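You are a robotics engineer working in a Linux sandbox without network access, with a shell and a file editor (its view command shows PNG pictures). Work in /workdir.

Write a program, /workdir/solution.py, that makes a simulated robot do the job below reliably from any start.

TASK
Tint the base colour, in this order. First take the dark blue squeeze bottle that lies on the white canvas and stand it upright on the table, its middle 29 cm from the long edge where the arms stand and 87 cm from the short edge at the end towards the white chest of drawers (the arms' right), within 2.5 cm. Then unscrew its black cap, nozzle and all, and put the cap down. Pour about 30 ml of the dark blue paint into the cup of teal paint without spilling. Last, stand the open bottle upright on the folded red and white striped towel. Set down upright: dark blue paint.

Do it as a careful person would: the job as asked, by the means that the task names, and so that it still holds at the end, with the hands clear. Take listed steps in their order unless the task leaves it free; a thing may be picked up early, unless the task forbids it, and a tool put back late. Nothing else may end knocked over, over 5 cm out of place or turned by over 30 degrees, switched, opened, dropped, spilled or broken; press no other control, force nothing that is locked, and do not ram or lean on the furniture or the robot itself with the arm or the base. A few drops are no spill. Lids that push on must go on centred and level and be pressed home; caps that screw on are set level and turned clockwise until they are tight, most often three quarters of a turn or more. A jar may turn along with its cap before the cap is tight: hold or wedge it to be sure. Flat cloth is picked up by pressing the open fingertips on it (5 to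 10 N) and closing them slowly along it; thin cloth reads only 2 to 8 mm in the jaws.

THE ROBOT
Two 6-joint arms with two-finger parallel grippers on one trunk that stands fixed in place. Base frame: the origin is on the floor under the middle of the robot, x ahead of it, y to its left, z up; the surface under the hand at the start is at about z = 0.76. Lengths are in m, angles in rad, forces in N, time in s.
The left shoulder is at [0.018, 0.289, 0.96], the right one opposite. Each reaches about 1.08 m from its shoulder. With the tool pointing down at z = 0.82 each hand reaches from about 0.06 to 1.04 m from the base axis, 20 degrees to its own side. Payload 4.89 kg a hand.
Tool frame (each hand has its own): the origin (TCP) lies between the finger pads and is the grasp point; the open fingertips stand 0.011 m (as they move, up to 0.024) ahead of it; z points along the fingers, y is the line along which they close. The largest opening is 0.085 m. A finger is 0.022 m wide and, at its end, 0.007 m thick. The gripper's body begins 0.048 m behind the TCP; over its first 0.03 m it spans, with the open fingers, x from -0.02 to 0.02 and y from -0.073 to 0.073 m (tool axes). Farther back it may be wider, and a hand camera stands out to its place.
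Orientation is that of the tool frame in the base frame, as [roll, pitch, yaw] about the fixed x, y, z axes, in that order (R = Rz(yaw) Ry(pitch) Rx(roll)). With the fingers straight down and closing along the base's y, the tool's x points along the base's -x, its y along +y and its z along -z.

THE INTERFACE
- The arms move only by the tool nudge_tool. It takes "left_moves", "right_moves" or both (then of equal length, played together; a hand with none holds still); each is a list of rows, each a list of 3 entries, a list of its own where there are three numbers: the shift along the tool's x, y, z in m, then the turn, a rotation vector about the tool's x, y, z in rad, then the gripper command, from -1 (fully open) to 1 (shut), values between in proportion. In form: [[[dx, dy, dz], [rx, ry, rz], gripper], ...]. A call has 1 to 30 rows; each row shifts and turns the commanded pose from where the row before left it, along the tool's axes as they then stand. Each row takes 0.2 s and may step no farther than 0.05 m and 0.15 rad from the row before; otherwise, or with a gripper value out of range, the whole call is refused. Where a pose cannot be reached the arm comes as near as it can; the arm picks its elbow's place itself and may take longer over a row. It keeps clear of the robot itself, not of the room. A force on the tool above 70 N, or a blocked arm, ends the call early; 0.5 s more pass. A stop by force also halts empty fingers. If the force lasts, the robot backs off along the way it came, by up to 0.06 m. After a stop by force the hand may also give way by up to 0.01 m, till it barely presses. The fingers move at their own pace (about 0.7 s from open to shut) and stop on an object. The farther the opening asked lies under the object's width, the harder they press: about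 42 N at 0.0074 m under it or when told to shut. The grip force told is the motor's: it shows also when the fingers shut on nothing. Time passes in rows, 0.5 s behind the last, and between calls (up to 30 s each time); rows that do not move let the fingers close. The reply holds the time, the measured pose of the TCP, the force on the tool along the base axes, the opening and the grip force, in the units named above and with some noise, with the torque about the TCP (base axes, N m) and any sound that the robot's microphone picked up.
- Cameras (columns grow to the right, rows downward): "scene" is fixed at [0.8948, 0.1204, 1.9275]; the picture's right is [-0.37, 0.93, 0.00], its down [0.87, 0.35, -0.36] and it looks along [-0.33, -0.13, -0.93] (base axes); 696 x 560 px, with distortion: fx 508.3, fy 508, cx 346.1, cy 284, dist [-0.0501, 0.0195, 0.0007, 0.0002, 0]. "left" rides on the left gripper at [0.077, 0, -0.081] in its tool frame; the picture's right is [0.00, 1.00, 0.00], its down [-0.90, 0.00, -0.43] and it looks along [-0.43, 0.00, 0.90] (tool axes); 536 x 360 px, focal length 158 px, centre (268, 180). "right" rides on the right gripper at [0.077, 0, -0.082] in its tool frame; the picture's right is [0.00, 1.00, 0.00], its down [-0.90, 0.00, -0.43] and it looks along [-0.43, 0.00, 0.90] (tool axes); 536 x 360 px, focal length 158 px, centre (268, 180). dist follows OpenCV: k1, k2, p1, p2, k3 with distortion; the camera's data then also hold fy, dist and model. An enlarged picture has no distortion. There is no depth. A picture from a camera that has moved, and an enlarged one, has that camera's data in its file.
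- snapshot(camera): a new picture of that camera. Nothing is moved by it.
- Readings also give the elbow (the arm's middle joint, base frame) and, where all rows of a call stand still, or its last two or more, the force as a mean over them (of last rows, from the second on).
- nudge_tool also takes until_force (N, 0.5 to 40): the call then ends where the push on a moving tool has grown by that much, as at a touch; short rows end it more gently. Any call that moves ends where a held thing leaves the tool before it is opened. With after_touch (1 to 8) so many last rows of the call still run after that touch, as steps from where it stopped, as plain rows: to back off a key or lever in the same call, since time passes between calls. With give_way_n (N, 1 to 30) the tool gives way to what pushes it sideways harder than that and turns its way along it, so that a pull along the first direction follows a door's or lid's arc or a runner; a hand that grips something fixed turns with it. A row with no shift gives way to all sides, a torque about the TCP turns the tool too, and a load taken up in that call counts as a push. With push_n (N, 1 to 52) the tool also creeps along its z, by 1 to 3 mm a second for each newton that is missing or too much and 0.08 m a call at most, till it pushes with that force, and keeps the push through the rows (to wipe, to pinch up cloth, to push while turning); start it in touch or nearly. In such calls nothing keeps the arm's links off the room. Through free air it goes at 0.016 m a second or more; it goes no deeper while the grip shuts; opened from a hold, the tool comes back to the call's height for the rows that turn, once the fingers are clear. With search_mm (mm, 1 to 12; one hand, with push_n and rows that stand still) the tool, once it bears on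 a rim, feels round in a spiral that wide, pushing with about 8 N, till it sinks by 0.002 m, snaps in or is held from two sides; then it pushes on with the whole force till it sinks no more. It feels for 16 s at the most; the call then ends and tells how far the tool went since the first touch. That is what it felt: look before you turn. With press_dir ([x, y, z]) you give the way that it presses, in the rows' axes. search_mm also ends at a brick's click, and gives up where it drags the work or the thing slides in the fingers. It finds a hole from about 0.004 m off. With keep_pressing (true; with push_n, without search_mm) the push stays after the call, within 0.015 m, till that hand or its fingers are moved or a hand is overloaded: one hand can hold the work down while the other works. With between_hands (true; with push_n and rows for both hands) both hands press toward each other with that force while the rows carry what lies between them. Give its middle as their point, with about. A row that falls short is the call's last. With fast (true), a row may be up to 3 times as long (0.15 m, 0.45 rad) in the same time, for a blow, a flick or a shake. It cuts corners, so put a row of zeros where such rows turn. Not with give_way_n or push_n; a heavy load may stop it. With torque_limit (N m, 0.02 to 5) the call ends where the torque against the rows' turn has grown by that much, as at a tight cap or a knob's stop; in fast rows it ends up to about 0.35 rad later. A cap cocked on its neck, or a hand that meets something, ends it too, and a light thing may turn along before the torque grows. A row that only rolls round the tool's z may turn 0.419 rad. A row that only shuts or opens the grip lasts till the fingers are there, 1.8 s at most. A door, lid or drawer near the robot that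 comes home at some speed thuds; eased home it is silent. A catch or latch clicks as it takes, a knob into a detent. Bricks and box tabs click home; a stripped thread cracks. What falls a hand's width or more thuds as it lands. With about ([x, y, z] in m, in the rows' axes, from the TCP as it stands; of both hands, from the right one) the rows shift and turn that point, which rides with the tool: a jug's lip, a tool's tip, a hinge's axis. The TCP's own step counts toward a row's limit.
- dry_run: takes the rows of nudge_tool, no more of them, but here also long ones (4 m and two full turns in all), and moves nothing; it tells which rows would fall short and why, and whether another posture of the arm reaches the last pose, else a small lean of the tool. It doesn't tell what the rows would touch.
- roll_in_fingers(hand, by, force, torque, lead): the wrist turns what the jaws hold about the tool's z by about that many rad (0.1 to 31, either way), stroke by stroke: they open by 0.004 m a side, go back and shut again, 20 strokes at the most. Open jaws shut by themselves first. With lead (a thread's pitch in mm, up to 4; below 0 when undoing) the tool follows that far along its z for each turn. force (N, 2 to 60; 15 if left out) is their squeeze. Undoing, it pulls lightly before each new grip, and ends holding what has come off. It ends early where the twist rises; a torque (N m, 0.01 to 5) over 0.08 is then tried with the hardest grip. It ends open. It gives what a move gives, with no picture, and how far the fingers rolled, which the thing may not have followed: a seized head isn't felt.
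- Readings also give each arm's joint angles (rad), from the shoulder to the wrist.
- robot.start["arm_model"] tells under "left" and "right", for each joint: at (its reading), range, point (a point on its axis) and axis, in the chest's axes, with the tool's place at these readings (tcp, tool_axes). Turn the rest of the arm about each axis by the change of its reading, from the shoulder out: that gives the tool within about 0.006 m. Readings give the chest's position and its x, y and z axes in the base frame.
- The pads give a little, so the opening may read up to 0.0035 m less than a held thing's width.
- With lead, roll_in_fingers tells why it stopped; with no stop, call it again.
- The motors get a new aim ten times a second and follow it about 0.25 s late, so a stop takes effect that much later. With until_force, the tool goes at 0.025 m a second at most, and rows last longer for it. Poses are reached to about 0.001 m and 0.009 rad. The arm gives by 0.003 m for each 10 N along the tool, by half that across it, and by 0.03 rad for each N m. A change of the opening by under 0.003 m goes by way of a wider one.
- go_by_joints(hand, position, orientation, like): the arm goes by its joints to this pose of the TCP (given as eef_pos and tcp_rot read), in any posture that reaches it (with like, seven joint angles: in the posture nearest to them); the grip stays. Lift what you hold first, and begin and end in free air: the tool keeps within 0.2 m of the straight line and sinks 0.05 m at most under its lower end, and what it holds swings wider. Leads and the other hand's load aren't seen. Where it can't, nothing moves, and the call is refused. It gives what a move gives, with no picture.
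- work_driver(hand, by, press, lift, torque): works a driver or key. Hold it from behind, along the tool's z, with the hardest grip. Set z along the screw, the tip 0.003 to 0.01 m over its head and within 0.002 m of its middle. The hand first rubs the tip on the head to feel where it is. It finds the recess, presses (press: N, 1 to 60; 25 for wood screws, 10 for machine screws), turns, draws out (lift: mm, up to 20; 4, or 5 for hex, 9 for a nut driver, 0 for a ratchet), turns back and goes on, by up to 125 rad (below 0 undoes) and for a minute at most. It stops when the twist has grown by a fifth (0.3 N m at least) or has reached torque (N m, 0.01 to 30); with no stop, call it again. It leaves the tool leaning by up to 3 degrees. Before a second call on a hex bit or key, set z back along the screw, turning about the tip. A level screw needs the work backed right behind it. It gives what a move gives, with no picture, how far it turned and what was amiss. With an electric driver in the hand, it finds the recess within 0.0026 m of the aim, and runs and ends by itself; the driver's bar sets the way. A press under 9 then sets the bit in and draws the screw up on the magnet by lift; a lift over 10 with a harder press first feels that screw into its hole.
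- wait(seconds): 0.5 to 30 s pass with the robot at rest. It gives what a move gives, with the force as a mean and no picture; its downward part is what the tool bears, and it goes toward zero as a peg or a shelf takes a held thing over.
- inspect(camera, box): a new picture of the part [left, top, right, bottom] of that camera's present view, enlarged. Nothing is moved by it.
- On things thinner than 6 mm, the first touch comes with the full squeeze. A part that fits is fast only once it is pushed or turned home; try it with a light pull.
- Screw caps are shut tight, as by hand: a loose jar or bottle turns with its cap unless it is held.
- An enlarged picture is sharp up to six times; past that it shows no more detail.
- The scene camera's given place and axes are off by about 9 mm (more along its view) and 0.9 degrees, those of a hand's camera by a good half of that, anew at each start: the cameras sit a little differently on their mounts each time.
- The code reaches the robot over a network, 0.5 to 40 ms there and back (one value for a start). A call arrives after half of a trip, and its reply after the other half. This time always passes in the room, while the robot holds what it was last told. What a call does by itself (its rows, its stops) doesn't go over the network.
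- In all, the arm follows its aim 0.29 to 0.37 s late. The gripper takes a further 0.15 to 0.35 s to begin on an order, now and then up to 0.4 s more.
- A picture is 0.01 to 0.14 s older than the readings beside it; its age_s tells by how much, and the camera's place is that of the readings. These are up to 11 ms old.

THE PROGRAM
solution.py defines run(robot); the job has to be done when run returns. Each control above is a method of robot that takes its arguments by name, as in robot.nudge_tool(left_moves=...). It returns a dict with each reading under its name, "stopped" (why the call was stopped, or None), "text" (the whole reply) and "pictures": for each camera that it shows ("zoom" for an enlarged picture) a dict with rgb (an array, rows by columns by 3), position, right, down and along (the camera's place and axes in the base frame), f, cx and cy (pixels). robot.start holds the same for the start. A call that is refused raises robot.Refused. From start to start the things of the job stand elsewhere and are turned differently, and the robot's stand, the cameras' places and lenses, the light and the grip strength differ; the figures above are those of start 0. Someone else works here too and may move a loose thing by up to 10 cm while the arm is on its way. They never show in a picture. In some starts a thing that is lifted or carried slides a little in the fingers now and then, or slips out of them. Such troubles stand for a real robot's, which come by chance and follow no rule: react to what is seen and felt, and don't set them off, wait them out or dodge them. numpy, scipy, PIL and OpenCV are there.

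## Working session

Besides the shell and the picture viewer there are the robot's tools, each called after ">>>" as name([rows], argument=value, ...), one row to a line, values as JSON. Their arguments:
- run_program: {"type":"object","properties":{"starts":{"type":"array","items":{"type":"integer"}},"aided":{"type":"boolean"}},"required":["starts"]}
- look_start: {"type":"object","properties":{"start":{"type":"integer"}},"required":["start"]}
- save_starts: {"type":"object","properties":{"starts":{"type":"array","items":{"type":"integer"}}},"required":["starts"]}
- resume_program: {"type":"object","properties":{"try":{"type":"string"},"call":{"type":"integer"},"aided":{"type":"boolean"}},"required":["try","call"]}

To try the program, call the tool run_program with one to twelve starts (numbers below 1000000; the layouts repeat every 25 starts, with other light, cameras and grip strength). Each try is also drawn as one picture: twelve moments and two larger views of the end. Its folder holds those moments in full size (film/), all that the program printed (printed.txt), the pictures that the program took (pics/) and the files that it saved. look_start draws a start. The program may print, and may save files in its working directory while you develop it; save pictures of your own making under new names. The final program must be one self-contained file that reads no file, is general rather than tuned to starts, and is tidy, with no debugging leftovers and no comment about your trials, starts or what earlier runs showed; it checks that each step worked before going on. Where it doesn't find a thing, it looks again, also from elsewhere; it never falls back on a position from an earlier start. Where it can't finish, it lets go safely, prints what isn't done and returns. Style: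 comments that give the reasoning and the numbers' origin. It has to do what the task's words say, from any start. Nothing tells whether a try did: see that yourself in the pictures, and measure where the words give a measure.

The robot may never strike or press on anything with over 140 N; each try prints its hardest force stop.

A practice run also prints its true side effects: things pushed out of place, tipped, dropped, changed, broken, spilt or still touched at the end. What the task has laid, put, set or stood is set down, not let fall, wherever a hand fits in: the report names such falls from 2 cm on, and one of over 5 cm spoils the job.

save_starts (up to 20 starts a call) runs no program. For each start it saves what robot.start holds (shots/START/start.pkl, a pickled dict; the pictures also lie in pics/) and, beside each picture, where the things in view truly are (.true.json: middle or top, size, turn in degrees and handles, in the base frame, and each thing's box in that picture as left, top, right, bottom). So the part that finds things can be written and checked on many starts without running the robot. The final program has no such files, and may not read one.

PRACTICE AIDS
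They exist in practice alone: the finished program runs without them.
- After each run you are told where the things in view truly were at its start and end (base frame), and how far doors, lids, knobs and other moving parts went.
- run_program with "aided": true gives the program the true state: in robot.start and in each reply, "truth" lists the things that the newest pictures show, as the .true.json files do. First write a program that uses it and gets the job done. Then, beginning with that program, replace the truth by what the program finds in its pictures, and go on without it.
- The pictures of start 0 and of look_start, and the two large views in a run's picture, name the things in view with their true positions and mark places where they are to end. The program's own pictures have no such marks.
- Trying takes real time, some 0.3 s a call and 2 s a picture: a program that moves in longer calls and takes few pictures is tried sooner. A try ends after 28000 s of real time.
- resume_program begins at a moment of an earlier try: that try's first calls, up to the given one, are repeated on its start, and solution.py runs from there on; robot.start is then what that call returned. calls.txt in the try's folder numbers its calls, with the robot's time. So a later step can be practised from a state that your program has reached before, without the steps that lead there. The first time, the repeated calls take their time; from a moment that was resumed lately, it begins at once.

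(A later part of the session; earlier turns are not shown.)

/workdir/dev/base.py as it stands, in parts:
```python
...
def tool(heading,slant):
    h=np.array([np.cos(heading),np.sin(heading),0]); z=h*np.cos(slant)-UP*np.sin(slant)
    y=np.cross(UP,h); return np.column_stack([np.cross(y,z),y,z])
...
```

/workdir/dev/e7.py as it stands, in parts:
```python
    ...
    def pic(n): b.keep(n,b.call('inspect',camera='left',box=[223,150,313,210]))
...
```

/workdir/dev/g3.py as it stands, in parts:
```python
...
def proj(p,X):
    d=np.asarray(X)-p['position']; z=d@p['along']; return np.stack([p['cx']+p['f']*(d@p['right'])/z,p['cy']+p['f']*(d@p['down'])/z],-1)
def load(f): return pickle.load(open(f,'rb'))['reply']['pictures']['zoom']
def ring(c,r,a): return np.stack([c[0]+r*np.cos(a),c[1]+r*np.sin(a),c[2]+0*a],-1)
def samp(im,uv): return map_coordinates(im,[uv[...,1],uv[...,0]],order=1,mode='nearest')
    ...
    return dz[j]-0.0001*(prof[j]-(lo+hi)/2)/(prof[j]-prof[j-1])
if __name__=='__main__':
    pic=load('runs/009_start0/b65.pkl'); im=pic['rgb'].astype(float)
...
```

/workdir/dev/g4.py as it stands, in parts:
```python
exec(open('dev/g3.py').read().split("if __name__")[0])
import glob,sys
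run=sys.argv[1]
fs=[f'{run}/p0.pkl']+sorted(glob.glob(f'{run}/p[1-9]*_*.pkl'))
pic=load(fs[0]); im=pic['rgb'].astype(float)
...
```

View /workdir/dev/v.png

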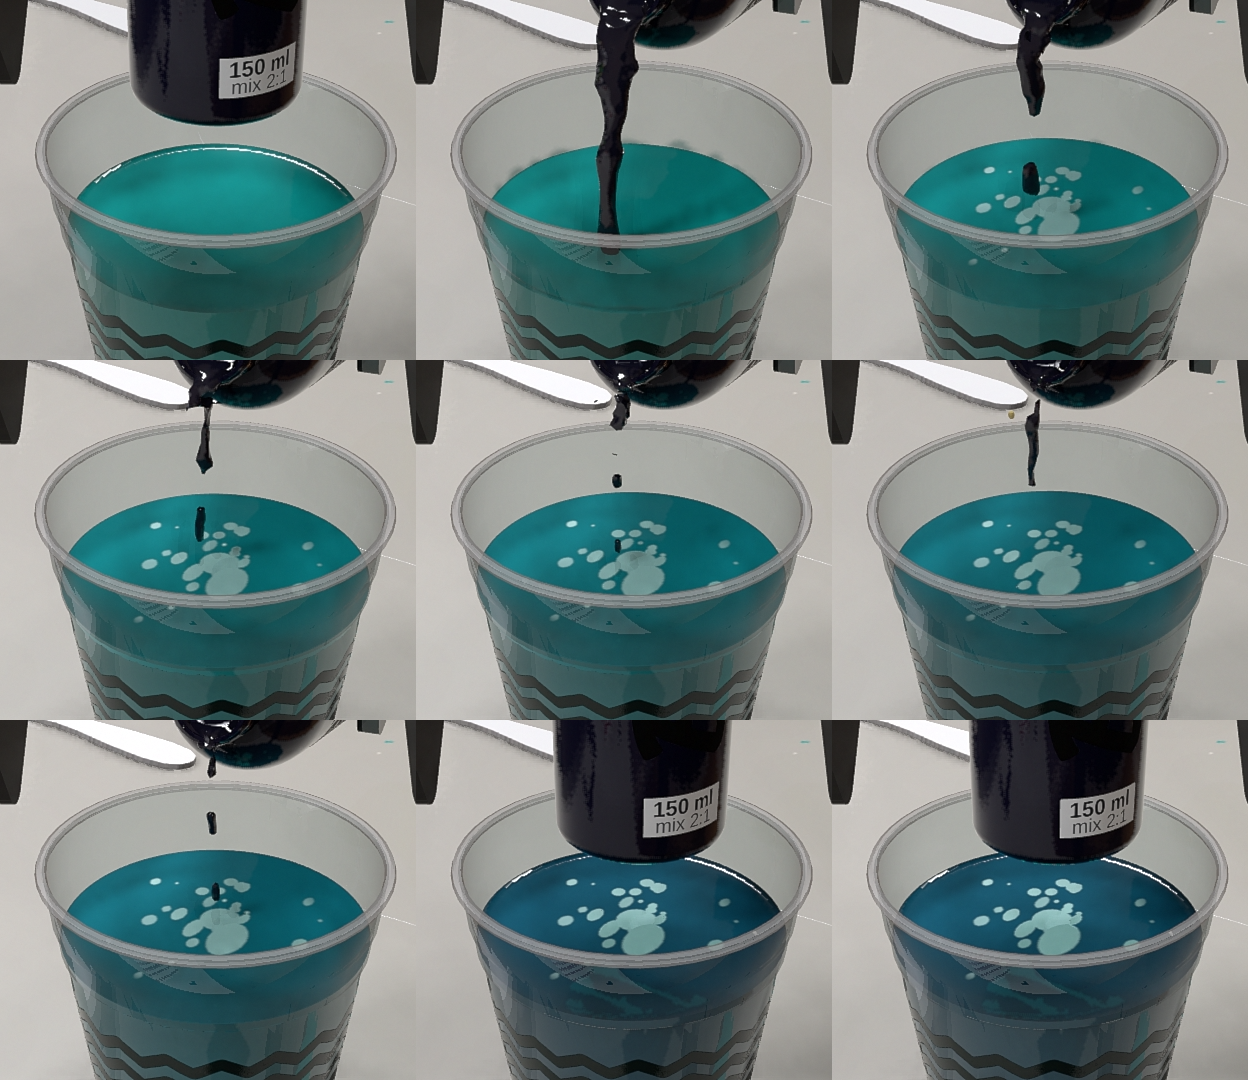

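```bash
cd /workdir && cat > dev/g5.py <<'E'
exec(open('dev/g3.py').read().split("if __name__")[0])
import glob,sys
c=np.array([0.5451,-0.3371,0.8706]); r0=0.0387; z0=0.8471
def edges(pic):
    far=np.arctan2(*(c[:2]-pic['position'][:2])[::-1]); a=far+np.linspace(-1.15,1.15,93)
    dz=np.arange(-0.004,0.012,0.0001); red=gaussian_filter(pic['rgb'][...,0].astype(float),0.6)
    P=np.array([samp(red,proj(pic,ring([c[0],c[1],z0+d],r0+0.14*d,a))) for d in dz])
    out=[]
    for col in P.T:
        hi=np.median(col[-30:]); lo=np.median(col[:20]); th=(hi+lo)/2
        k=np.where(col<th)[0]
        if hi<60 or not len(k) or k[-1]>=len(dz)-1: out.append(np.nan); continue
        j=k[-1]; out.append(dz[j]+0.0001*(th-col[j])/(col[j+1]-col[j]))
    return np.array(out)*1000
run='runs/011_start0'
E=[edges(load(f)) for f in [f'{run}/p0.pkl']+sorted(glob.glob(f'{run}/p[1-9]*_*.pkl'))]
for e in E: print(np.round([np.nanmedian((e-E[0])[i:i+12]) for i in range(0,93,12)],2))
ims=[cv2.resize(load(f'{run}/{n}.pkl')['rgb'][::-1,::-1][120:230,100:250],None,fx=4,fy=4,interpolation=cv2.INTER_CUBIC) for n in('p0','p80_0','p80_5','p80_7')]
cv2.imwrite('dev/v.png',np.vstack([np.hstack(ims[:2]),np.hstack(ims[2:])])[...,::-1])
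E
python3 dev/g5.py 2>/dev/null
```

```text
[ 0.  0.  0. nan nan  0.  0.  0.]
[ 0.14 -0.02 -0.03   nan   nan  0.1   0.25  1.1 ]
[1.93 1.83 1.79  nan  nan 1.8  1.84 2.79]
[3.58 3.34 3.23  nan  nan 3.31 3.33 4.26]
[4.   3.8  3.69  nan  nan 3.82 3.75 4.71]
[4.36 4.19 4.07  nan  nan 4.17 4.14 5.11]
[4.68 4.47 4.37  nan  nan 4.51 4.46 5.4 ]
[5.18 5.04  nan  nan  nan 5.04 5.07 5.22]
[5.02 4.86  nan  nan  nan 4.87 4.87 4.96]
```

View /workdir/dev/v.png

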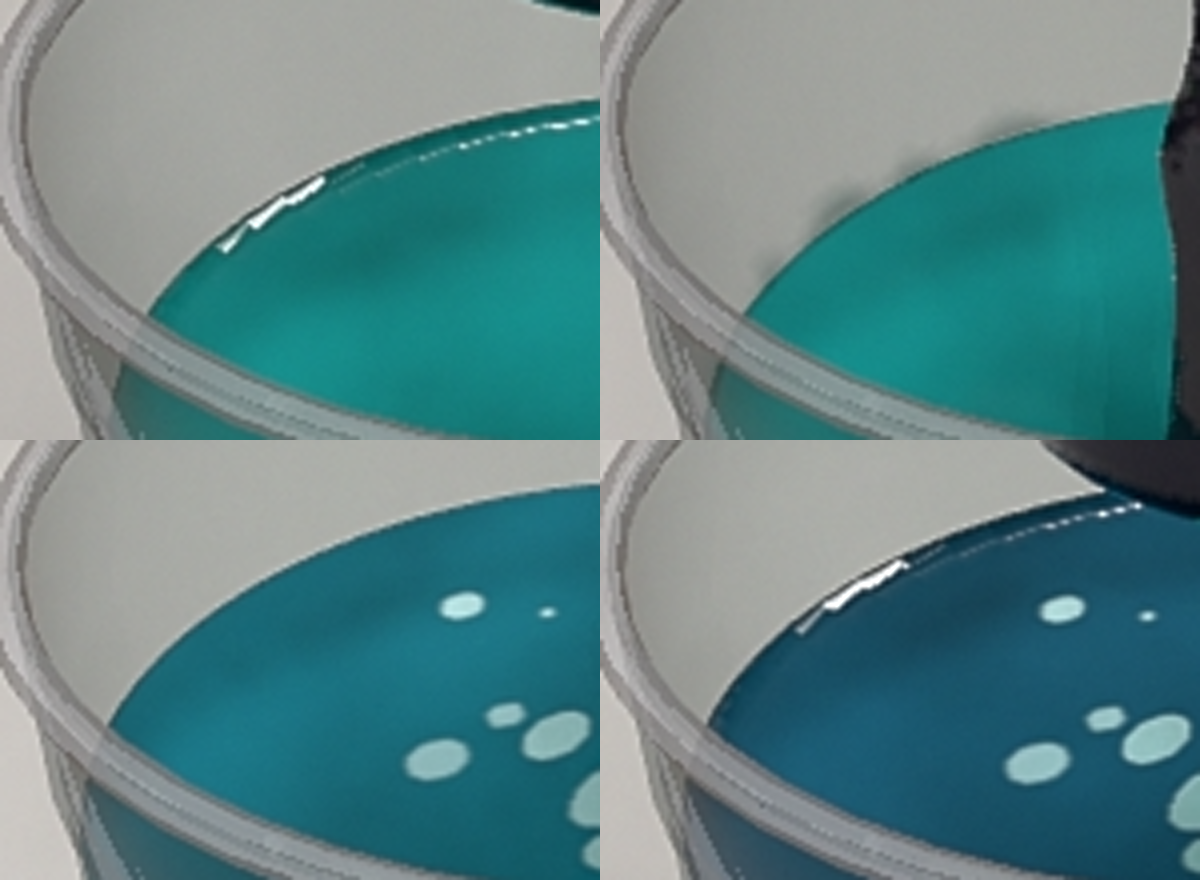

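```bash
cd /workdir && mkdir -p src && cat > src/p1.py <<'E'
"""Tint the base colour.

The right hand takes the dark blue bottle off the canvas, stands it on the mark and holds it while the
left hand unscrews the cap and puts it down. The right hand then pours, while the left hand's camera
reads the paint's level in the cup, and stands the bottle on the towel. Everything is located in
pictures; every path is first tried on a ball model of the arms. Units: m, rad, N, s, ml.
"""
from collections import namedtuple

import cv2
import numpy as np
from scipy.ndimage import gaussian_filter, gaussian_filter1d, map_coordinates
from scipy.optimize import least_squares
from scipy.spatial.transform import Rotation

deg = np.radians
UP = np.array([0.0, 0.0, 1.0])

# ---- What the task gives.
TABLE_Z = 0.76                      # only a guide: every set-down is by touch
MARK_FROM_LONG_EDGE, MARK_FROM_SHORT_EDGE = 0.29, 0.87
DOSE = 30.0
FULL_OPENING = 0.085
PAD_HALF_WIDTH, PAD_THICKNESS = 0.011, 0.007

# ---- Sizes of the things, measured in enlarged pictures. Lengths on the bottle count from its foot.
RADIUS = 0.0218
BODY = np.array([(0.0, 0.0185), (0.001, 0.0205), (0.0035, RADIUS), (0.094, RADIUS), (0.099, 0.0208),
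                 (0.104, 0.0178), (0.108, 0.0132)])                                  # (length, radius)
CAP = np.array([(0.111, 0.0118), (0.1245, 0.0118)])
MOUTH, MOUTH_RADIUS = 0.122, 0.009
NOZZLE_TIP = 0.152
CUP_HEIGHT, CUP_RADIUS = 0.112, 0.045
PAINT_HEIGHT, PAINT_RADIUS, CUP_TAPER = 0.0885, 0.0387, 0.14    # one ring of the inner wall, and its slope
TOWEL_SIDE, TOWEL_HEIGHT = 0.16, 0.018
CANVAS_HEIGHT = 0.088

# ---- How the bottle is held.
GRIP_AT = 0.052         # at its centre of mass, so that its weight does not swivel it between the pads
LEAN = deg(30)          # the fingers point this far towards its foot. Upright, the hand then slants down
#                         by as much: wrist and camera stay off the table, the wrist off its singularity


class Trouble(Exception):
    """A step did not work out, but a new look and another attempt may mend it."""


class Lost(Trouble):
    """What the hand held has left it."""


class GiveUp(Exception):
    """The job cannot be finished."""


# ======================================================================================== geometry

Pose = namedtuple("Pose", "p R")


def unit(v):
    return v / np.linalg.norm(v)


def rotation(vector):
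    return cv2.Rodrigues(np.asarray(vector, float))[0]


def turn_of(R):
    return Rotation.from_matrix(R).as_rotvec()


def flat(heading):
    """The level unit vector with this heading."""
    return np.array([np.cos(heading), np.sin(heading), 0.0])


def heading_of(v):
    return np.arctan2(v[1], v[0])


def wrap(angle):
    return (angle + np.pi) % (2 * np.pi) - np.pi


def at_height(point, z):
    return np.array([point[0], point[1], z])


def apart(a, b):
    """The distance seen from above."""
    return float(np.hypot(a[0] - b[0], a[1] - b[1]))


def shifted(pose, by):
    return Pose(pose.p + by, pose.R)


def pointing(heading, slant):
    """The tool's axes when it points along a heading, slanting down; its camera is below or behind."""
    z = flat(heading) * np.cos(slant) - UP * np.sin(slant)
    y = np.cross(UP, flat(heading))
    return np.column_stack([np.cross(y, z), y, z])


STRAIGHT_DOWN = pointing(0.0, np.pi / 2)


def fingertip(opening):
    """How far the fingertips stand ahead of the TCP: 11 mm open, 24 mm shut, on the arc of a 57 mm link."""
    return 0.011 + 0.0572 * (np.sqrt(1 - (opening / 2 / 0.0572 - 0.103) ** 2) - 0.768)


class Bottle(namedtuple("Bottle", "foot axis")):
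    """The middle of a bottle's foot and the direction towards its cap, in the base or in a tool frame."""

    def at(self, length):
        return self.foot + length * self.axis

    def in_tool(self, pose):
        return Bottle(pose.R.T @ (self.foot - pose.p), pose.R.T @ self.axis)

    def in_base(self, pose):
        return Bottle(pose.p + pose.R @ self.foot, pose.R @ self.axis)

    @property
    def tilt(self):
        return float(np.arccos(np.clip(self.axis[2], -1, 1)))

    @property
    def stands(self):
        return self.tilt < deg(45)

    def balls(self):
        return np.array([[*self.at(s), r] for s, r in
                         ((0.02, 0.026), (0.055, 0.026), (0.09, 0.026), (0.118, 0.014), (0.142, 0.01))])


def grip(lean=LEAN, ahead=0.007):
    """A bottle in the tool frame. With its axis 7 mm ahead of the TCP the palm is clear of it and the
    fingertips stay 3 mm above what it lies on."""
    axis = np.array([-np.cos(lean), 0.0, -np.sin(lean)])
    return Bottle(np.array([0.0, 0.0, ahead]) - GRIP_AT * axis, axis)


def holding(held, point, heading, tilt=0.0, length=0.0, roll=0.0):
    """The tool pose that brings the held bottle's axis, at this length, to a point, with the bottle
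    tilted from upright towards the heading and the hand rolled about its axis."""
    def frame(axis, across):
        across = unit(across - axis * (across @ axis))
        return np.column_stack([axis, across, np.cross(axis, across)])

    axis = UP * np.cos(tilt) + flat(heading) * np.sin(tilt)
    across = rotation(axis * roll) @ np.cross(UP, flat(heading))
    R = frame(axis, across) @ frame(held.axis, np.array([0.0, 1.0, 0.0])).T
    return Pose(point - R @ held.at(length), R)


def pouring(held, cup, heading, tilt):
    """The tool pose for a tilt over the cup. The lip stays 5 mm past the cup's middle, because a slow
    stream clings to the neck and leaves it farther back, and just so high that whatever of the bottle is
    within 7 cm behind the lip clears the rim: by 25 mm while upright, by 12 mm once it pours."""
    back = np.linspace(0, MOUTH, 62)
    below = np.interp(MOUTH - back, [0.094, 0.112], [RADIUS - MOUTH_RADIUS, 0.001])
    behind = back * np.sin(tilt) - below * np.cos(tilt)
    drop = (back * np.cos(tilt) + below * np.sin(tilt))[behind < 0.07].max()
    margin = np.interp(tilt, [deg(30), deg(70)], [0.025, 0.012])
    lip = at_height(cup, TABLE_Z + CUP_HEIGHT + drop + margin) + 0.005 * flat(heading)
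    mouth = lip + MOUTH_RADIUS * (UP * np.sin(tilt) - flat(heading) * np.cos(tilt))
    return holding(held, mouth, heading, tilt, MOUTH)


def over_lying(bottle, lean, roll, opening):
    """The deepest grasp of a lying bottle that keeps the fingertips off its support, and the hold it gives."""
    heading = heading_of(bottle.axis)
    R = holding(grip(lean), bottle.foot, heading, np.pi / 2, roll=roll).R
    corners = [R @ (x, side * (w / 2 + PAD_THICKNESS), fingertip(w)) for w in (opening, 2 * RADIUS)
               for x in (-PAD_HALF_WIDTH, PAD_HALF_WIDTH) for side in (-1, 1)]
    spare = 0.001 if roll else 0.003        # a rolled hand has only 6 mm of pad to spare for the bottle
    held = grip(lean, max(0.007, (min(c[2] for c in corners) + RADIUS - spare) / R[2, 2]))
    return holding(held, bottle.at(GRIP_AT), heading, np.pi / 2, GRIP_AT, roll), held

E
cat > src/p2.py <<'E'

# ======================================================================================== the arms

Plan = namedtuple("Plan", "margin poses q")     # the least clearance on the way, the way, the last joints
NO_PLAN = Plan(-1.0, [], None)
ROOMY, TIGHT = 0.025, 0.006                     # a clearance that ends the search, and the least allowed


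def best_of(options):
    """The first of (margin, ...) options that is roomy, else the roomiest one, if that will do."""
    best = None
    for option in options:
        if option[0] >= ROOMY:
            return option
        if option[0] >= TIGHT and (best is None or option[0] > best[0] + 0.002):
            best = option
    return best


def ball_gap(a, b):
    return float((np.linalg.norm(a[:, None, :3] - b[None, :, :3], axis=2) - a[:, None, 3] - b[None, :, 3]).min())


class Room:
    """Where things are, as far as they have been seen, and how far a set of balls is from them."""

    def __init__(self):
        self.long_edge = self.short_edge = self.canvas_edge = None      # an x, a y and an x
        self.mark = self.cup = self.towel = self.cap = self.bottle = None

    def boxes(self, skip):
        """(low corner, high corner, allowance): the allowance is for level tops, whose height is well known."""
        boxes = [((-0.1, -0.56, 0), (0.17, 0.56, 0.81), 0.0),           # the robot's beam
                 ((-0.05, -0.05, 0), (0.05, 0.05, 2), 0.0),             # and its mast
                 ((self.long_edge or 0.2, -2, 0), (2, 2, TABLE_Z), 0.015)]
        if self.short_edge is not None:
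            # The chest of drawers is beyond the short edge; tall supplies stand in the far corner.
            boxes.append(((-2, -2, 0), (2, self.short_edge - 0.10, 1.2), 0.0))
            boxes.append(((self.long_edge + 0.5, -2, 0), (2, self.short_edge + 0.3, 1.07), 0.0))
        if self.canvas_edge is not None:
            top = TABLE_Z + CANVAS_HEIGHT + (0 if "row" in skip else 2 * RADIUS)
            boxes.append(((self.canvas_edge, -2, 0), (2, 2, top), 0.015 if "row" in skip else 0.005))
        posts = {"cup": (self.cup, CUP_RADIUS, CUP_HEIGHT), "cap": (self.cap, 0.015, 0.045),
                 "towel": (self.towel, 0.6 * TOWEL_SIDE, TOWEL_HEIGHT)}
        for name, (place, r, height) in posts.items():
            if place is not None and name not in skip:
                boxes.append(((place[0] - r, place[1] - r, 0), (place[0] + r, place[1] + r, TABLE_Z + height),
                              0.015 if name == "towel" else 0.0))
        return [np.array(column, float) for column in zip(*boxes)]

    def clearance(self, balls, skip=()):
        low, high, allowance = self.boxes(skip)
        centres = balls[:, None, :3]
        outside = np.maximum(np.maximum(low - centres, centres - high), 0)
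        gap = (np.linalg.norm(outside, axis=2) - balls[:, None, 3] + allowance).min()
        if self.bottle is not None and "bottle" not in skip:
            gap = min(gap, ball_gap(balls, self.bottle.balls()))
        return float(gap)


class Link:
    """The robot's controls and its newest readings."""

    def __init__(self, robot):
        self.robot, self.readings = robot, robot.start

    def call(self, control, **arguments):
        try:
            reply = getattr(self.robot, control)(**arguments)
        except self.robot.Refused as refusal:
            self.readings = self.robot.wait(seconds=0.5)      # a call that was broken off may have moved an arm
            raise Trouble(f"{control} was refused ({refusal})") from None
        if "t" in reply:
            self.readings = reply
        return reply


class Arm:
    """One arm: its model, the planning of its paths and its moves."""

    JOINTS = [0, 1, 3, 4, 5, 6]         # of the seven readings; the third belongs to no joint
    CAMERA = np.array([0.077, 0.0, -0.081])
    CAMERA_TILT = np.arcsin(0.43)
    # Balls round the hand (x, y, z, radius in the tool frame): wrist, body, palm, camera, a box, knuckles.
    HAND = np.array([(0, 0, -0.2, 0.043), (0, 0, -0.16, 0.043), (0, 0, -0.122, 0.043), (0, 0, -0.078, 0.03),
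                     (0.083, 0, -0.1, 0.021), (-0.042, 0, -0.103, 0.027),
                     (0, 0.058, -0.078, 0.022), (0, -0.058, -0.078, 0.022)])

    def __init__(self, link, room, name):
        self.link, self.room, self.name = link, room, name
        self.other = None
        self.opening = FULL_OPENING     # as ordered
        self.holds = None               # the width of what it holds
        self.held = None                # the bottle in the tool frame, if that is what it holds
        self.mount = np.zeros(6)        # the camera's error: a shift and a turn in its own axes
        start = link.readings
        model, chest = start["arm_model"][name], np.array(start["chest axes"]).T
        self.q0, self.limits = np.array(model["at"])[self.JOINTS], np.array(model["range"])[self.JOINTS]
        self.points = np.array(model["point"])[self.JOINTS] @ chest.T + start["chest position"]
        self.axes = np.array([unit(chest @ a) for a in np.array(model["axis"])[self.JOINTS]])
        self.tool = Pose(chest @ model["tcp"] + start["chest position"],
                         Rotation.from_matrix(chest @ np.array(model["tool_axes"]).T).as_matrix())
        self.base = self.points[0]

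    # ---- readings

    def read(self, what):
        return self.link.readings[f"{self.name}_{what}"]

    @property
    def pose(self):
        return Pose(np.array(self.read("eef_pos")), Rotation.from_euler("xyz", self.read("tcp_rot")).as_matrix())

    @property
    def q(self):
        return np.array(self.read("joint angles"))[self.JOINTS]

    @property
    def gap(self):
        return self.read("finger_gap")

    def load(self):
        """The weight on the tool, as the mean of a second (to about 0.15 N)."""
        self.link.call("wait", seconds=1.0)
        return -self.read("mean force")[2]

    # ---- model

    def chain(self, q):
        """The tool's pose, and a point and the direction of each joint's axis."""
        R, t, points, axes = np.eye(3), np.zeros(3), [], []
        for point, axis, angle in zip(self.points, self.axes, q - self.q0):
            point, axis = R @ point + t, R @ axis
            points.append(point)
            axes.append(axis)
            turn = rotation(axis * angle)
            R, t = turn @ R, turn @ (t - point) + point
        return Pose(R @ self.tool.p + t, R @ self.tool.R), np.array(points), np.array(axes)

    def solve(self, pose, q):
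        """The joints for a pose that is near the one of q (damped Newton steps), or None."""
        for _ in range(12):
            now, points, axes = self.chain(q)
            error = np.r_[pose.p - now.p, 0.3 * cv2.Rodrigues(pose.R @ now.R.T)[0].ravel()]
            if np.linalg.norm(error) < 5e-4:
                return q
            J = np.vstack([np.cross(axes, now.p - points).T, 0.3 * axes.T])
            step = J.T @ np.linalg.solve(J @ J.T + 1e-5 * np.eye(6), error)
            q = q + step * min(1.0, 0.4 / np.abs(step).max())
        return None

    def balls(self, q, opening):
        """Balls round the upper arm, round the rest of the arm with the hand, and round the fingers."""
        pose, (_, shoulder, elbow, wrist1, wrist2, wrist3), _ = self.chain(q)

        def row(a, b, count, radius):
            return np.column_stack([np.linspace(a, b, count), np.full(count, radius)])

        def placed(balls):
            return np.column_stack([balls[:, :3] @ pose.R.T + pose.p, balls[:, 3]])

        fingers = np.array([(0, side * (opening / 2 + y), fingertip(opening) + z, r) for side in (-1, 1)
                            for y, z, r in ((0.005, -0.011, 0.012), (0.007, -0.03, 0.013), (0.022, -0.054, 0.019))])
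        return (row(shoulder, elbow + wrist2 - wrist1, 7, 0.065),
                np.vstack([row(elbow, wrist1, 8, 0.052), row(wrist1, wrist2, 4, 0.052),
                           row(wrist2, wrist3, 3, 0.052), placed(self.HAND)]),
                placed(fingers))

    def body(self, q=None):
        return np.vstack(self.balls(self.q if q is None else q, self.gap))

    def between(self, a, b):
        """The pose at a share of the way from a to b. The turn is split into a heading and a tilt from
        straight down, so that an upright bottle stays upright, and the heading goes round on the side away
        from the last joint's stop, which lies opposite the arm's direction."""
        def numbers(pose):
            x, y, z, w = Rotation.from_matrix(pose.R @ STRAIGHT_DOWN.T).as_quat()
            outward = heading_of(pose.p - self.base)
            heading = outward + wrap(2 * np.arctan2(z, w) - outward)
            return np.r_[pose.p, heading, turn_of(rotation(-heading * UP) @ pose.R @ STRAIGHT_DOWN.T)]

        first, change = numbers(a), numbers(b) - numbers(a)
        if np.linalg.norm(turn_of(a.R.T @ b.R)) < 0.2:
            change[3] = wrap(change[3])

        def at(share):
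            n = first + share * change
            return Pose(n[:3], rotation(n[3] * UP) @ rotation(n[4:]) @ STRAIGHT_DOWN)

        return at, np.linalg.norm(change[:3]), np.linalg.norm(change[3:])

    # ---- planning

    def trace(self, poses, after=None, skip=(), held=None, other=None):
        """Follows straight legs through the poses in the model, from here or from the end of a plan.
        skip names what is meant to be near: things of the room, "fingers" or the "other" arm."""
        pose, q = (self.pose, self.q) if after is None else (after.poses[-1], after.q)
        margin = 1.0 if after is None else after.margin
        held = held or self.held
        opening = 0.058 if held else max(self.opening, self.holds or 0)
        other = self.other.body() if other is None else other
        for target in poses:
            at, length, angle = self.between(pose, target)
            count = int(np.ceil(max(length / 0.035, angle / 0.2, 1)))
            for k in range(1, count + 1):
                pose = at(k / count)
                q = self.solve(pose, q)
                if q is None:
                    return NO_PLAN
                upper, lower, fingers = self.balls(q, opening)
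                moving = lower if "fingers" in skip else np.vstack([lower, fingers])
                if held and "fingers" not in skip:
                    moving = np.vstack([moving, held.in_base(pose).balls()])
                # Joint stops, a stretched elbow and a straight wrist count as 1 cm for each 0.05 rad left.
                joints = min((q - self.limits[:, 0]).min(), (self.limits[:, 1] - q).min(),
                             q[2] - 0.15, np.sin(q[4]) - 0.3)
                margin = min(margin, 0.2 * joints, self.room.clearance(moving[2:], skip),
                             ball_gap(lower[12:], upper),
                             1.0 if "other" in skip else ball_gap(np.vstack([upper, moving]), other) - 0.02)
                if margin < TIGHT:
                    return NO_PLAN
        return Plan(margin, ([] if after is None else after.poses) + list(poses), q)

    def route(self, goal, after=None, **how):
        """The lowest way to a pose that is clear: straight, or up, across and down."""
        here = self.pose if after is None else after.poses[-1]
        limit = 1.0 if after is None else after.margin
        start = Plan(1.0, [here], self.q if after is None else after.q)

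        def ways():
            yield self.trace([goal], start, **how)
            top = max(here.p[2], goal.p[2])
            for z in (top + 0.03, top + 0.08, top + 0.15, top + 0.24):
                yield self.trace([Pose(at_height(here.p, z), here.R), Pose(at_height(goal.p, z), goal.R), goal],
                                 start, **how)

        if np.linalg.norm(goal.p - 0.242 * goal.R[:, 2] - self.base) > 0.93:    # the wrist's own reach
            return NO_PLAN
        way = best_of(ways())
        if way is None:
            return NO_PLAN
        return Plan(min(limit, way.margin), ([] if after is None else after.poses) + way.poses[1:], way.q)

    def viewing(self, eye, target, heading=None):
        """The tool pose that puts the camera at eye, looking at target."""
        sight = unit(target - eye)
        heading = heading_of(sight) if heading is None else heading
        R = pointing(heading, np.arctan2(-sight[2], sight @ flat(heading)) + self.CAMERA_TILT)
        return Pose(eye - R @ self.CAMERA, R)

    # ---- moves

    def send(self, rows, **options):
        reply = self.link.call("nudge_tool", **{f"{self.name}_moves": rows}, **options)
        if self.holds and self.gap < 0.6 * self.holds:
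            self.holds = self.held = None
            raise Lost(f"the {self.name} hand has lost its hold")
        return reply["stopped"]

    def move(self, *poses, step=0.048, turn=0.14, ease=True, **options):
        """Straight legs through the poses, at most step and turn a row. Returns whether a touch ended it."""
        command = float(1 - 2 * self.opening / FULL_OPENING)
        pose, calls = self.pose, [[]]
        for target in poses:
            at, length, angle = self.between(pose, target)
            rows = max(length / step, angle / turn) * (np.pi / 2 if ease else 1)
            parts = int(rows // 30) + 1
            count = int(rows / parts) + 1
            shares = np.arange(1, count + 1) / count
            if ease:                                    # a cosine profile starts and stops without a jolt
                shares = (1 - np.cos(np.pi * shares)) / 2
            for part in range(parts):
                if len(calls[-1]) + count > 30:
                    calls.append([])
                for share in shares:
                    new = at((part + share) / parts)
                    calls[-1].append([(pose.R.T @ (new.p - pose.p)).tolist(),
                                      turn_of(pose.R.T @ new.R).tolist(), command])
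                    pose = new
        for rows in calls:
            stopped = self.send(rows, **options)
            if stopped and "until_force" in options:
                return True
            if stopped:
                raise Trouble(f"the {self.name} arm was stopped ({stopped})")
        if np.linalg.norm(self.pose.p - pose.p) > 0.015:
            raise Trouble(f"the {self.name} arm fell short of its aim")
        return False

    def settle(self, pose):
        """Long moves end up to 2 mm off; a short one takes that out."""
        if np.linalg.norm(self.pose.p - pose.p) > 0.0007:
            self.move(pose)

    def go(self, goal, step=0.048, **how):
        plan = self.route(goal, **how)
        if plan is NO_PLAN:
            raise Trouble(f"the {self.name} arm has no clear way")
        self.move(*plan.poses, step=step)

    def open(self, opening=FULL_OPENING):
        self.opening, self.holds, self.held = opening, None, None
        self.send([[[0, 0, 0], [0, 0, 0], float(1 - 2 * opening / FULL_OPENING)]])

    def shut(self, width):
        """Shuts the fingers and tells whether they hold something of this width (the pads give 3.5 mm)."""
        self.opening = 0.0
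        self.send([[[0, 0, 0], [0, 0, 0], 1.0]])
        if -0.004 < self.gap - width < 0.003 and self.read("grasp_force") > 5:
            self.holds = width
        return self.holds is not None

E
```

```text
(no output)
```

```bash
cd /workdir && ls -la . src dev && cat src/p1.py
```

```text
.:
total 40
drwxr-xr-x  8 agent agent 4096 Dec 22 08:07 .
drwxr-xr-x 22 root  root  4096 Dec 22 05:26 ..
drwxr-xr-x  2 agent agent 4096 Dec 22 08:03 dev
drwxr-xr-x  2 agent agent 4096 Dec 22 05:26 pics
drwxr-xr-x 11 agent agent 4096 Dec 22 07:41 runs
drwxr-xr-x 42 agent agent 4096 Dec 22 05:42 shots
-rw-r--r--  1 agent agent 7066 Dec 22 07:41 solution.py
drwxr-xr-x  2 agent agent 4096 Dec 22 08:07 src
drwxr-xr-x  3 agent agent 4096 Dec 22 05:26 start0

dev:
total 13536
drwxr-xr-x 2 agent agent    4096 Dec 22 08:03 .
drwxr-xr-x 8 agent agent    4096 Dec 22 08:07 ..
-rw-r--r-- 1 agent agent    5569 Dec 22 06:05 base.py
-rw-r--r-- 1 agent agent    1272 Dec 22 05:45 e1.py
-rw-r--r-- 1 agent agent    1991 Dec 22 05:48 e2.py
-rw-r--r-- 1 agent agent     713 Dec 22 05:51 e3.py
-rw-r--r-- 1 agent agent     985 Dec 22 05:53 e4.py
-rw-r--r-- 1 agent agent    1092 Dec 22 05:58 e5.py
-rw-r--r-- 1 agent agent     805 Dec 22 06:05 e6.py
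-rw-r--r-- 1 agent agent    1497 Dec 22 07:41 e7.py
-rw-r--r-- 1 agent agent    1133 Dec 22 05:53 g1.py
-rw-r--r-- 1 agent agent     570 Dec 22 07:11 g2.py
-rw-r--r-- 1 agent agent    2177 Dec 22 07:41 g3.py
-rw-r--r-- 1 agent agent     632 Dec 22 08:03 g4.py
-rw-r--r-- 1 agent agent    1173 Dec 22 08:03 g5.py
-rw-r--r-- 1 agent agent     769 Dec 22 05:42 list.py
-rw-r--r-- 1 agent agent 4242177 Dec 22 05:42 m0.png
-rw-r--r-- 1 agent agent 4408427 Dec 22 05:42 m18.png
-rw-r--r-- 1 agent agent 4275909 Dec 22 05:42 m9.png
-rw-r--r-- 1 agent agent     455 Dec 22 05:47 mont.py
-rw-r--r-- 1 agent agent  855583 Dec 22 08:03 v.png

src:
total 32
drwxr-xr-x 2 agent agent  4096 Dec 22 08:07 .
drwxr-xr-x 8 agent agent  4096 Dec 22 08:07 ..
-rw-r--r-- 1 agent agent  6932 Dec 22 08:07 p1.py
-rw-r--r-- 1 agent agent 15280 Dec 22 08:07 p2.py
"""Tint the base colour.

The right hand takes the dark blue bottle off the canvas, stands it on the mark and holds it while the
left hand unscrews the cap and puts it down. The right hand then pours, while the left hand's camera
reads the paint's level in the cup, and stands the bottle on the towel. Everything is located in
pictures; every path is first tried on a ball model of the arms. Units: m, rad, N, s, ml.
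"""
from collections import namedtuple

import cv2
import numpy as np
from scipy.ndimage import gaussian_filter, gaussian_filter1d, map_coordinates
from scipy.optimize import least_squares
from scipy.spatial.transform import Rotation

deg = np.radians
UP = np.array([0.0, 0.0, 1.0])

# ---- What the task gives.
TABLE_Z = 0.76                      # only a guide: every set-down is by touch
MARK_FROM_LONG_EDGE, MARK_FROM_SHORT_EDGE = 0.29, 0.87
DOSE = 30.0
FULL_OPENING = 0.085
PAD_HALF_WIDTH, PAD_THICKNESS = 0.011, 0.007

# ---- Sizes of the things, measured in enlarged pictures. Lengths on the bottle count from its foot.
RADIUS = 0.0218
BODY = np.array([(0.0, 0.0185), (0.001, 0.0205), (0.0035, RADIUS), (0.094, RADIUS), (0.099, 0.0208),
                 (0.104, 0.0178), (0.108, 0.0132)])                                  # (length, radius)
CAP = np.array([(0.111, 0.0118), (0.1245, 0.0118)])
MOUTH, MOUTH_RADIUS = 0.122, 0.009
NOZZLE_TIP = 0.152
CUP_HEIGHT, CUP_RADIUS = 0.112, 0.045
PAINT_HEIGHT, PAINT_RADIUS, CUP_TAPER = 0.0885, 0.0387, 0.14    # one ring of the inner wall, and its slope
TOWEL_SIDE, TOWEL_HEIGHT = 0.16, 0.018
CANVAS_HEIGHT = 0.088

# ---- How the bottle is held.
GRIP_AT = 0.052         # at its centre of mass, so that its weight does not swivel it between the pads
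LEAN = deg(30)          # the fingers point this far towards its foot. Upright, the hand then slants down
#                         by as much: wrist and camera stay off the table, the wrist off its singularity


class Trouble(Exception):
    """A step did not work out, but a new look and another attempt may mend it."""


class Lost(Trouble):
    """What the hand held has left it."""


class GiveUp(Exception):
    """The job cannot be finished."""


# ======================================================================================== geometry

Pose = namedtuple("Pose", "p R")


def unit(v):
    return v / np.linalg.norm(v)


def rotation(vector):
    return cv2.Rodrigues(np.asarray(vector, float))[0]


def turn_of(R):
    return Rotation.from_matrix(R).as_rotvec()


def flat(heading):
    """The level unit vector with this heading."""
    return np.array([np.cos(heading), np.sin(heading), 0.0])


def heading_of(v):
    return np.arctan2(v[1], v[0])


def wrap(angle):
    return (angle + np.pi) % (2 * np.pi) - np.pi


def at_height(point, z):
    return np.array([point[0], point[1], z])


def apart(a, b):
    """The distance seen from above."""
    return float(np.hypot(a[0] - b[0], a[1] - b[1]))


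def shifted(pose, by):
    return Pose(pose.p + by, pose.R)


def pointing(heading, slant):
    """The tool's axes when it points along a heading, slanting down; its camera is below or behind."""
    z = flat(heading) * np.cos(slant) - UP * np.sin(slant)
    y = np.cross(UP, flat(heading))
    return np.column_stack([np.cross(y, z), y, z])


STRAIGHT_DOWN = pointing(0.0, np.pi / 2)


def fingertip(opening):
    """How far the fingertips stand ahead of the TCP: 11 mm open, 24 mm shut, on the arc of a 57 mm link."""
    return 0.011 + 0.0572 * (np.sqrt(1 - (opening / 2 / 0.0572 - 0.103) ** 2) - 0.768)


class Bottle(namedtuple("Bottle", "foot axis")):
    """The middle of a bottle's foot and the direction towards its cap, in the base or in a tool frame."""

    def at(self, length):
        return self.foot + length * self.axis

    def in_tool(self, pose):
        return Bottle(pose.R.T @ (self.foot - pose.p), pose.R.T @ self.axis)

    def in_base(self, pose):
        return Bottle(pose.p + pose.R @ self.foot, pose.R @ self.axis)

    @property
    def tilt(self):
        return float(np.arccos(np.clip(self.axis[2], -1, 1)))

    @property
    def stands(self):
        return self.tilt < deg(45)

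    def balls(self):
        return np.array([[*self.at(s), r] for s, r in
                         ((0.02, 0.026), (0.055, 0.026), (0.09, 0.026), (0.118, 0.014), (0.142, 0.01))])


def grip(lean=LEAN, ahead=0.007):
    """A bottle in the tool frame. With its axis 7 mm ahead of the TCP the palm is clear of it and the
    fingertips stay 3 mm above what it lies on."""
    axis = np.array([-np.cos(lean), 0.0, -np.sin(lean)])
    return Bottle(np.array([0.0, 0.0, ahead]) - GRIP_AT * axis, axis)


def holding(held, point, heading, tilt=0.0, length=0.0, roll=0.0):
    """The tool pose that brings the held bottle's axis, at this length, to a point, with the bottle
    tilted from upright towards the heading and the hand rolled about its axis."""
    def frame(axis, across):
        across = unit(across - axis * (across @ axis))
        return np.column_stack([axis, across, np.cross(axis, across)])

    axis = UP * np.cos(tilt) + flat(heading) * np.sin(tilt)
    across = rotation(axis * roll) @ np.cross(UP, flat(heading))
    R = frame(axis, across) @ frame(held.axis, np.array([0.0, 1.0, 0.0])).T
    return Pose(point - R @ held.at(length), R)


def pouring(held, cup, heading, tilt):
    """The tool pose for a tilt over the cup. The lip stays 5 mm past the cup's middle, because a slow
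    stream clings to the neck and leaves it farther back, and just so high that whatever of the bottle is
    within 7 cm behind the lip clears the rim: by 25 mm while upright, by 12 mm once it pours."""
    back = np.linspace(0, MOUTH, 62)
    below = np.interp(MOUTH - back, [0.094, 0.112], [RADIUS - MOUTH_RADIUS, 0.001])
    behind = back * np.sin(tilt) - below * np.cos(tilt)
    drop = (back * np.cos(tilt) + below * np.sin(tilt))[behind < 0.07].max()
    margin = np.interp(tilt, [deg(30), deg(70)], [0.025, 0.012])
    lip = at_height(cup, TABLE_Z + CUP_HEIGHT + drop + margin) + 0.005 * flat(heading)
    mouth = lip + MOUTH_RADIUS * (UP * np.sin(tilt) - flat(heading) * np.cos(tilt))
    return holding(held, mouth, heading, tilt, MOUTH)


def over_lying(bottle, lean, roll, opening):
    """The deepest grasp of a lying bottle that keeps the fingertips off its support, and the hold it gives."""
    heading = heading_of(bottle.axis)
    R = holding(grip(lean), bottle.foot, heading, np.pi / 2, roll=roll).R
    corners = [R @ (x, side * (w / 2 + PAD_THICKNESS), fingertip(w)) for w in (opening, 2 * RADIUS)
               for x in (-PAD_HALF_WIDTH, PAD_HALF_WIDTH) for side in (-1, 1)]
    spare = 0.001 if roll else 0.003        # a rolled hand has only 6 mm of pad to spare for the bottle
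    held = grip(lean, max(0.007, (min(c[2] for c in corners) + RADIUS - spare) / R[2, 2]))
    return holding(held, bottle.at(GRIP_AT), heading, np.pi / 2, GRIP_AT, roll), held
```

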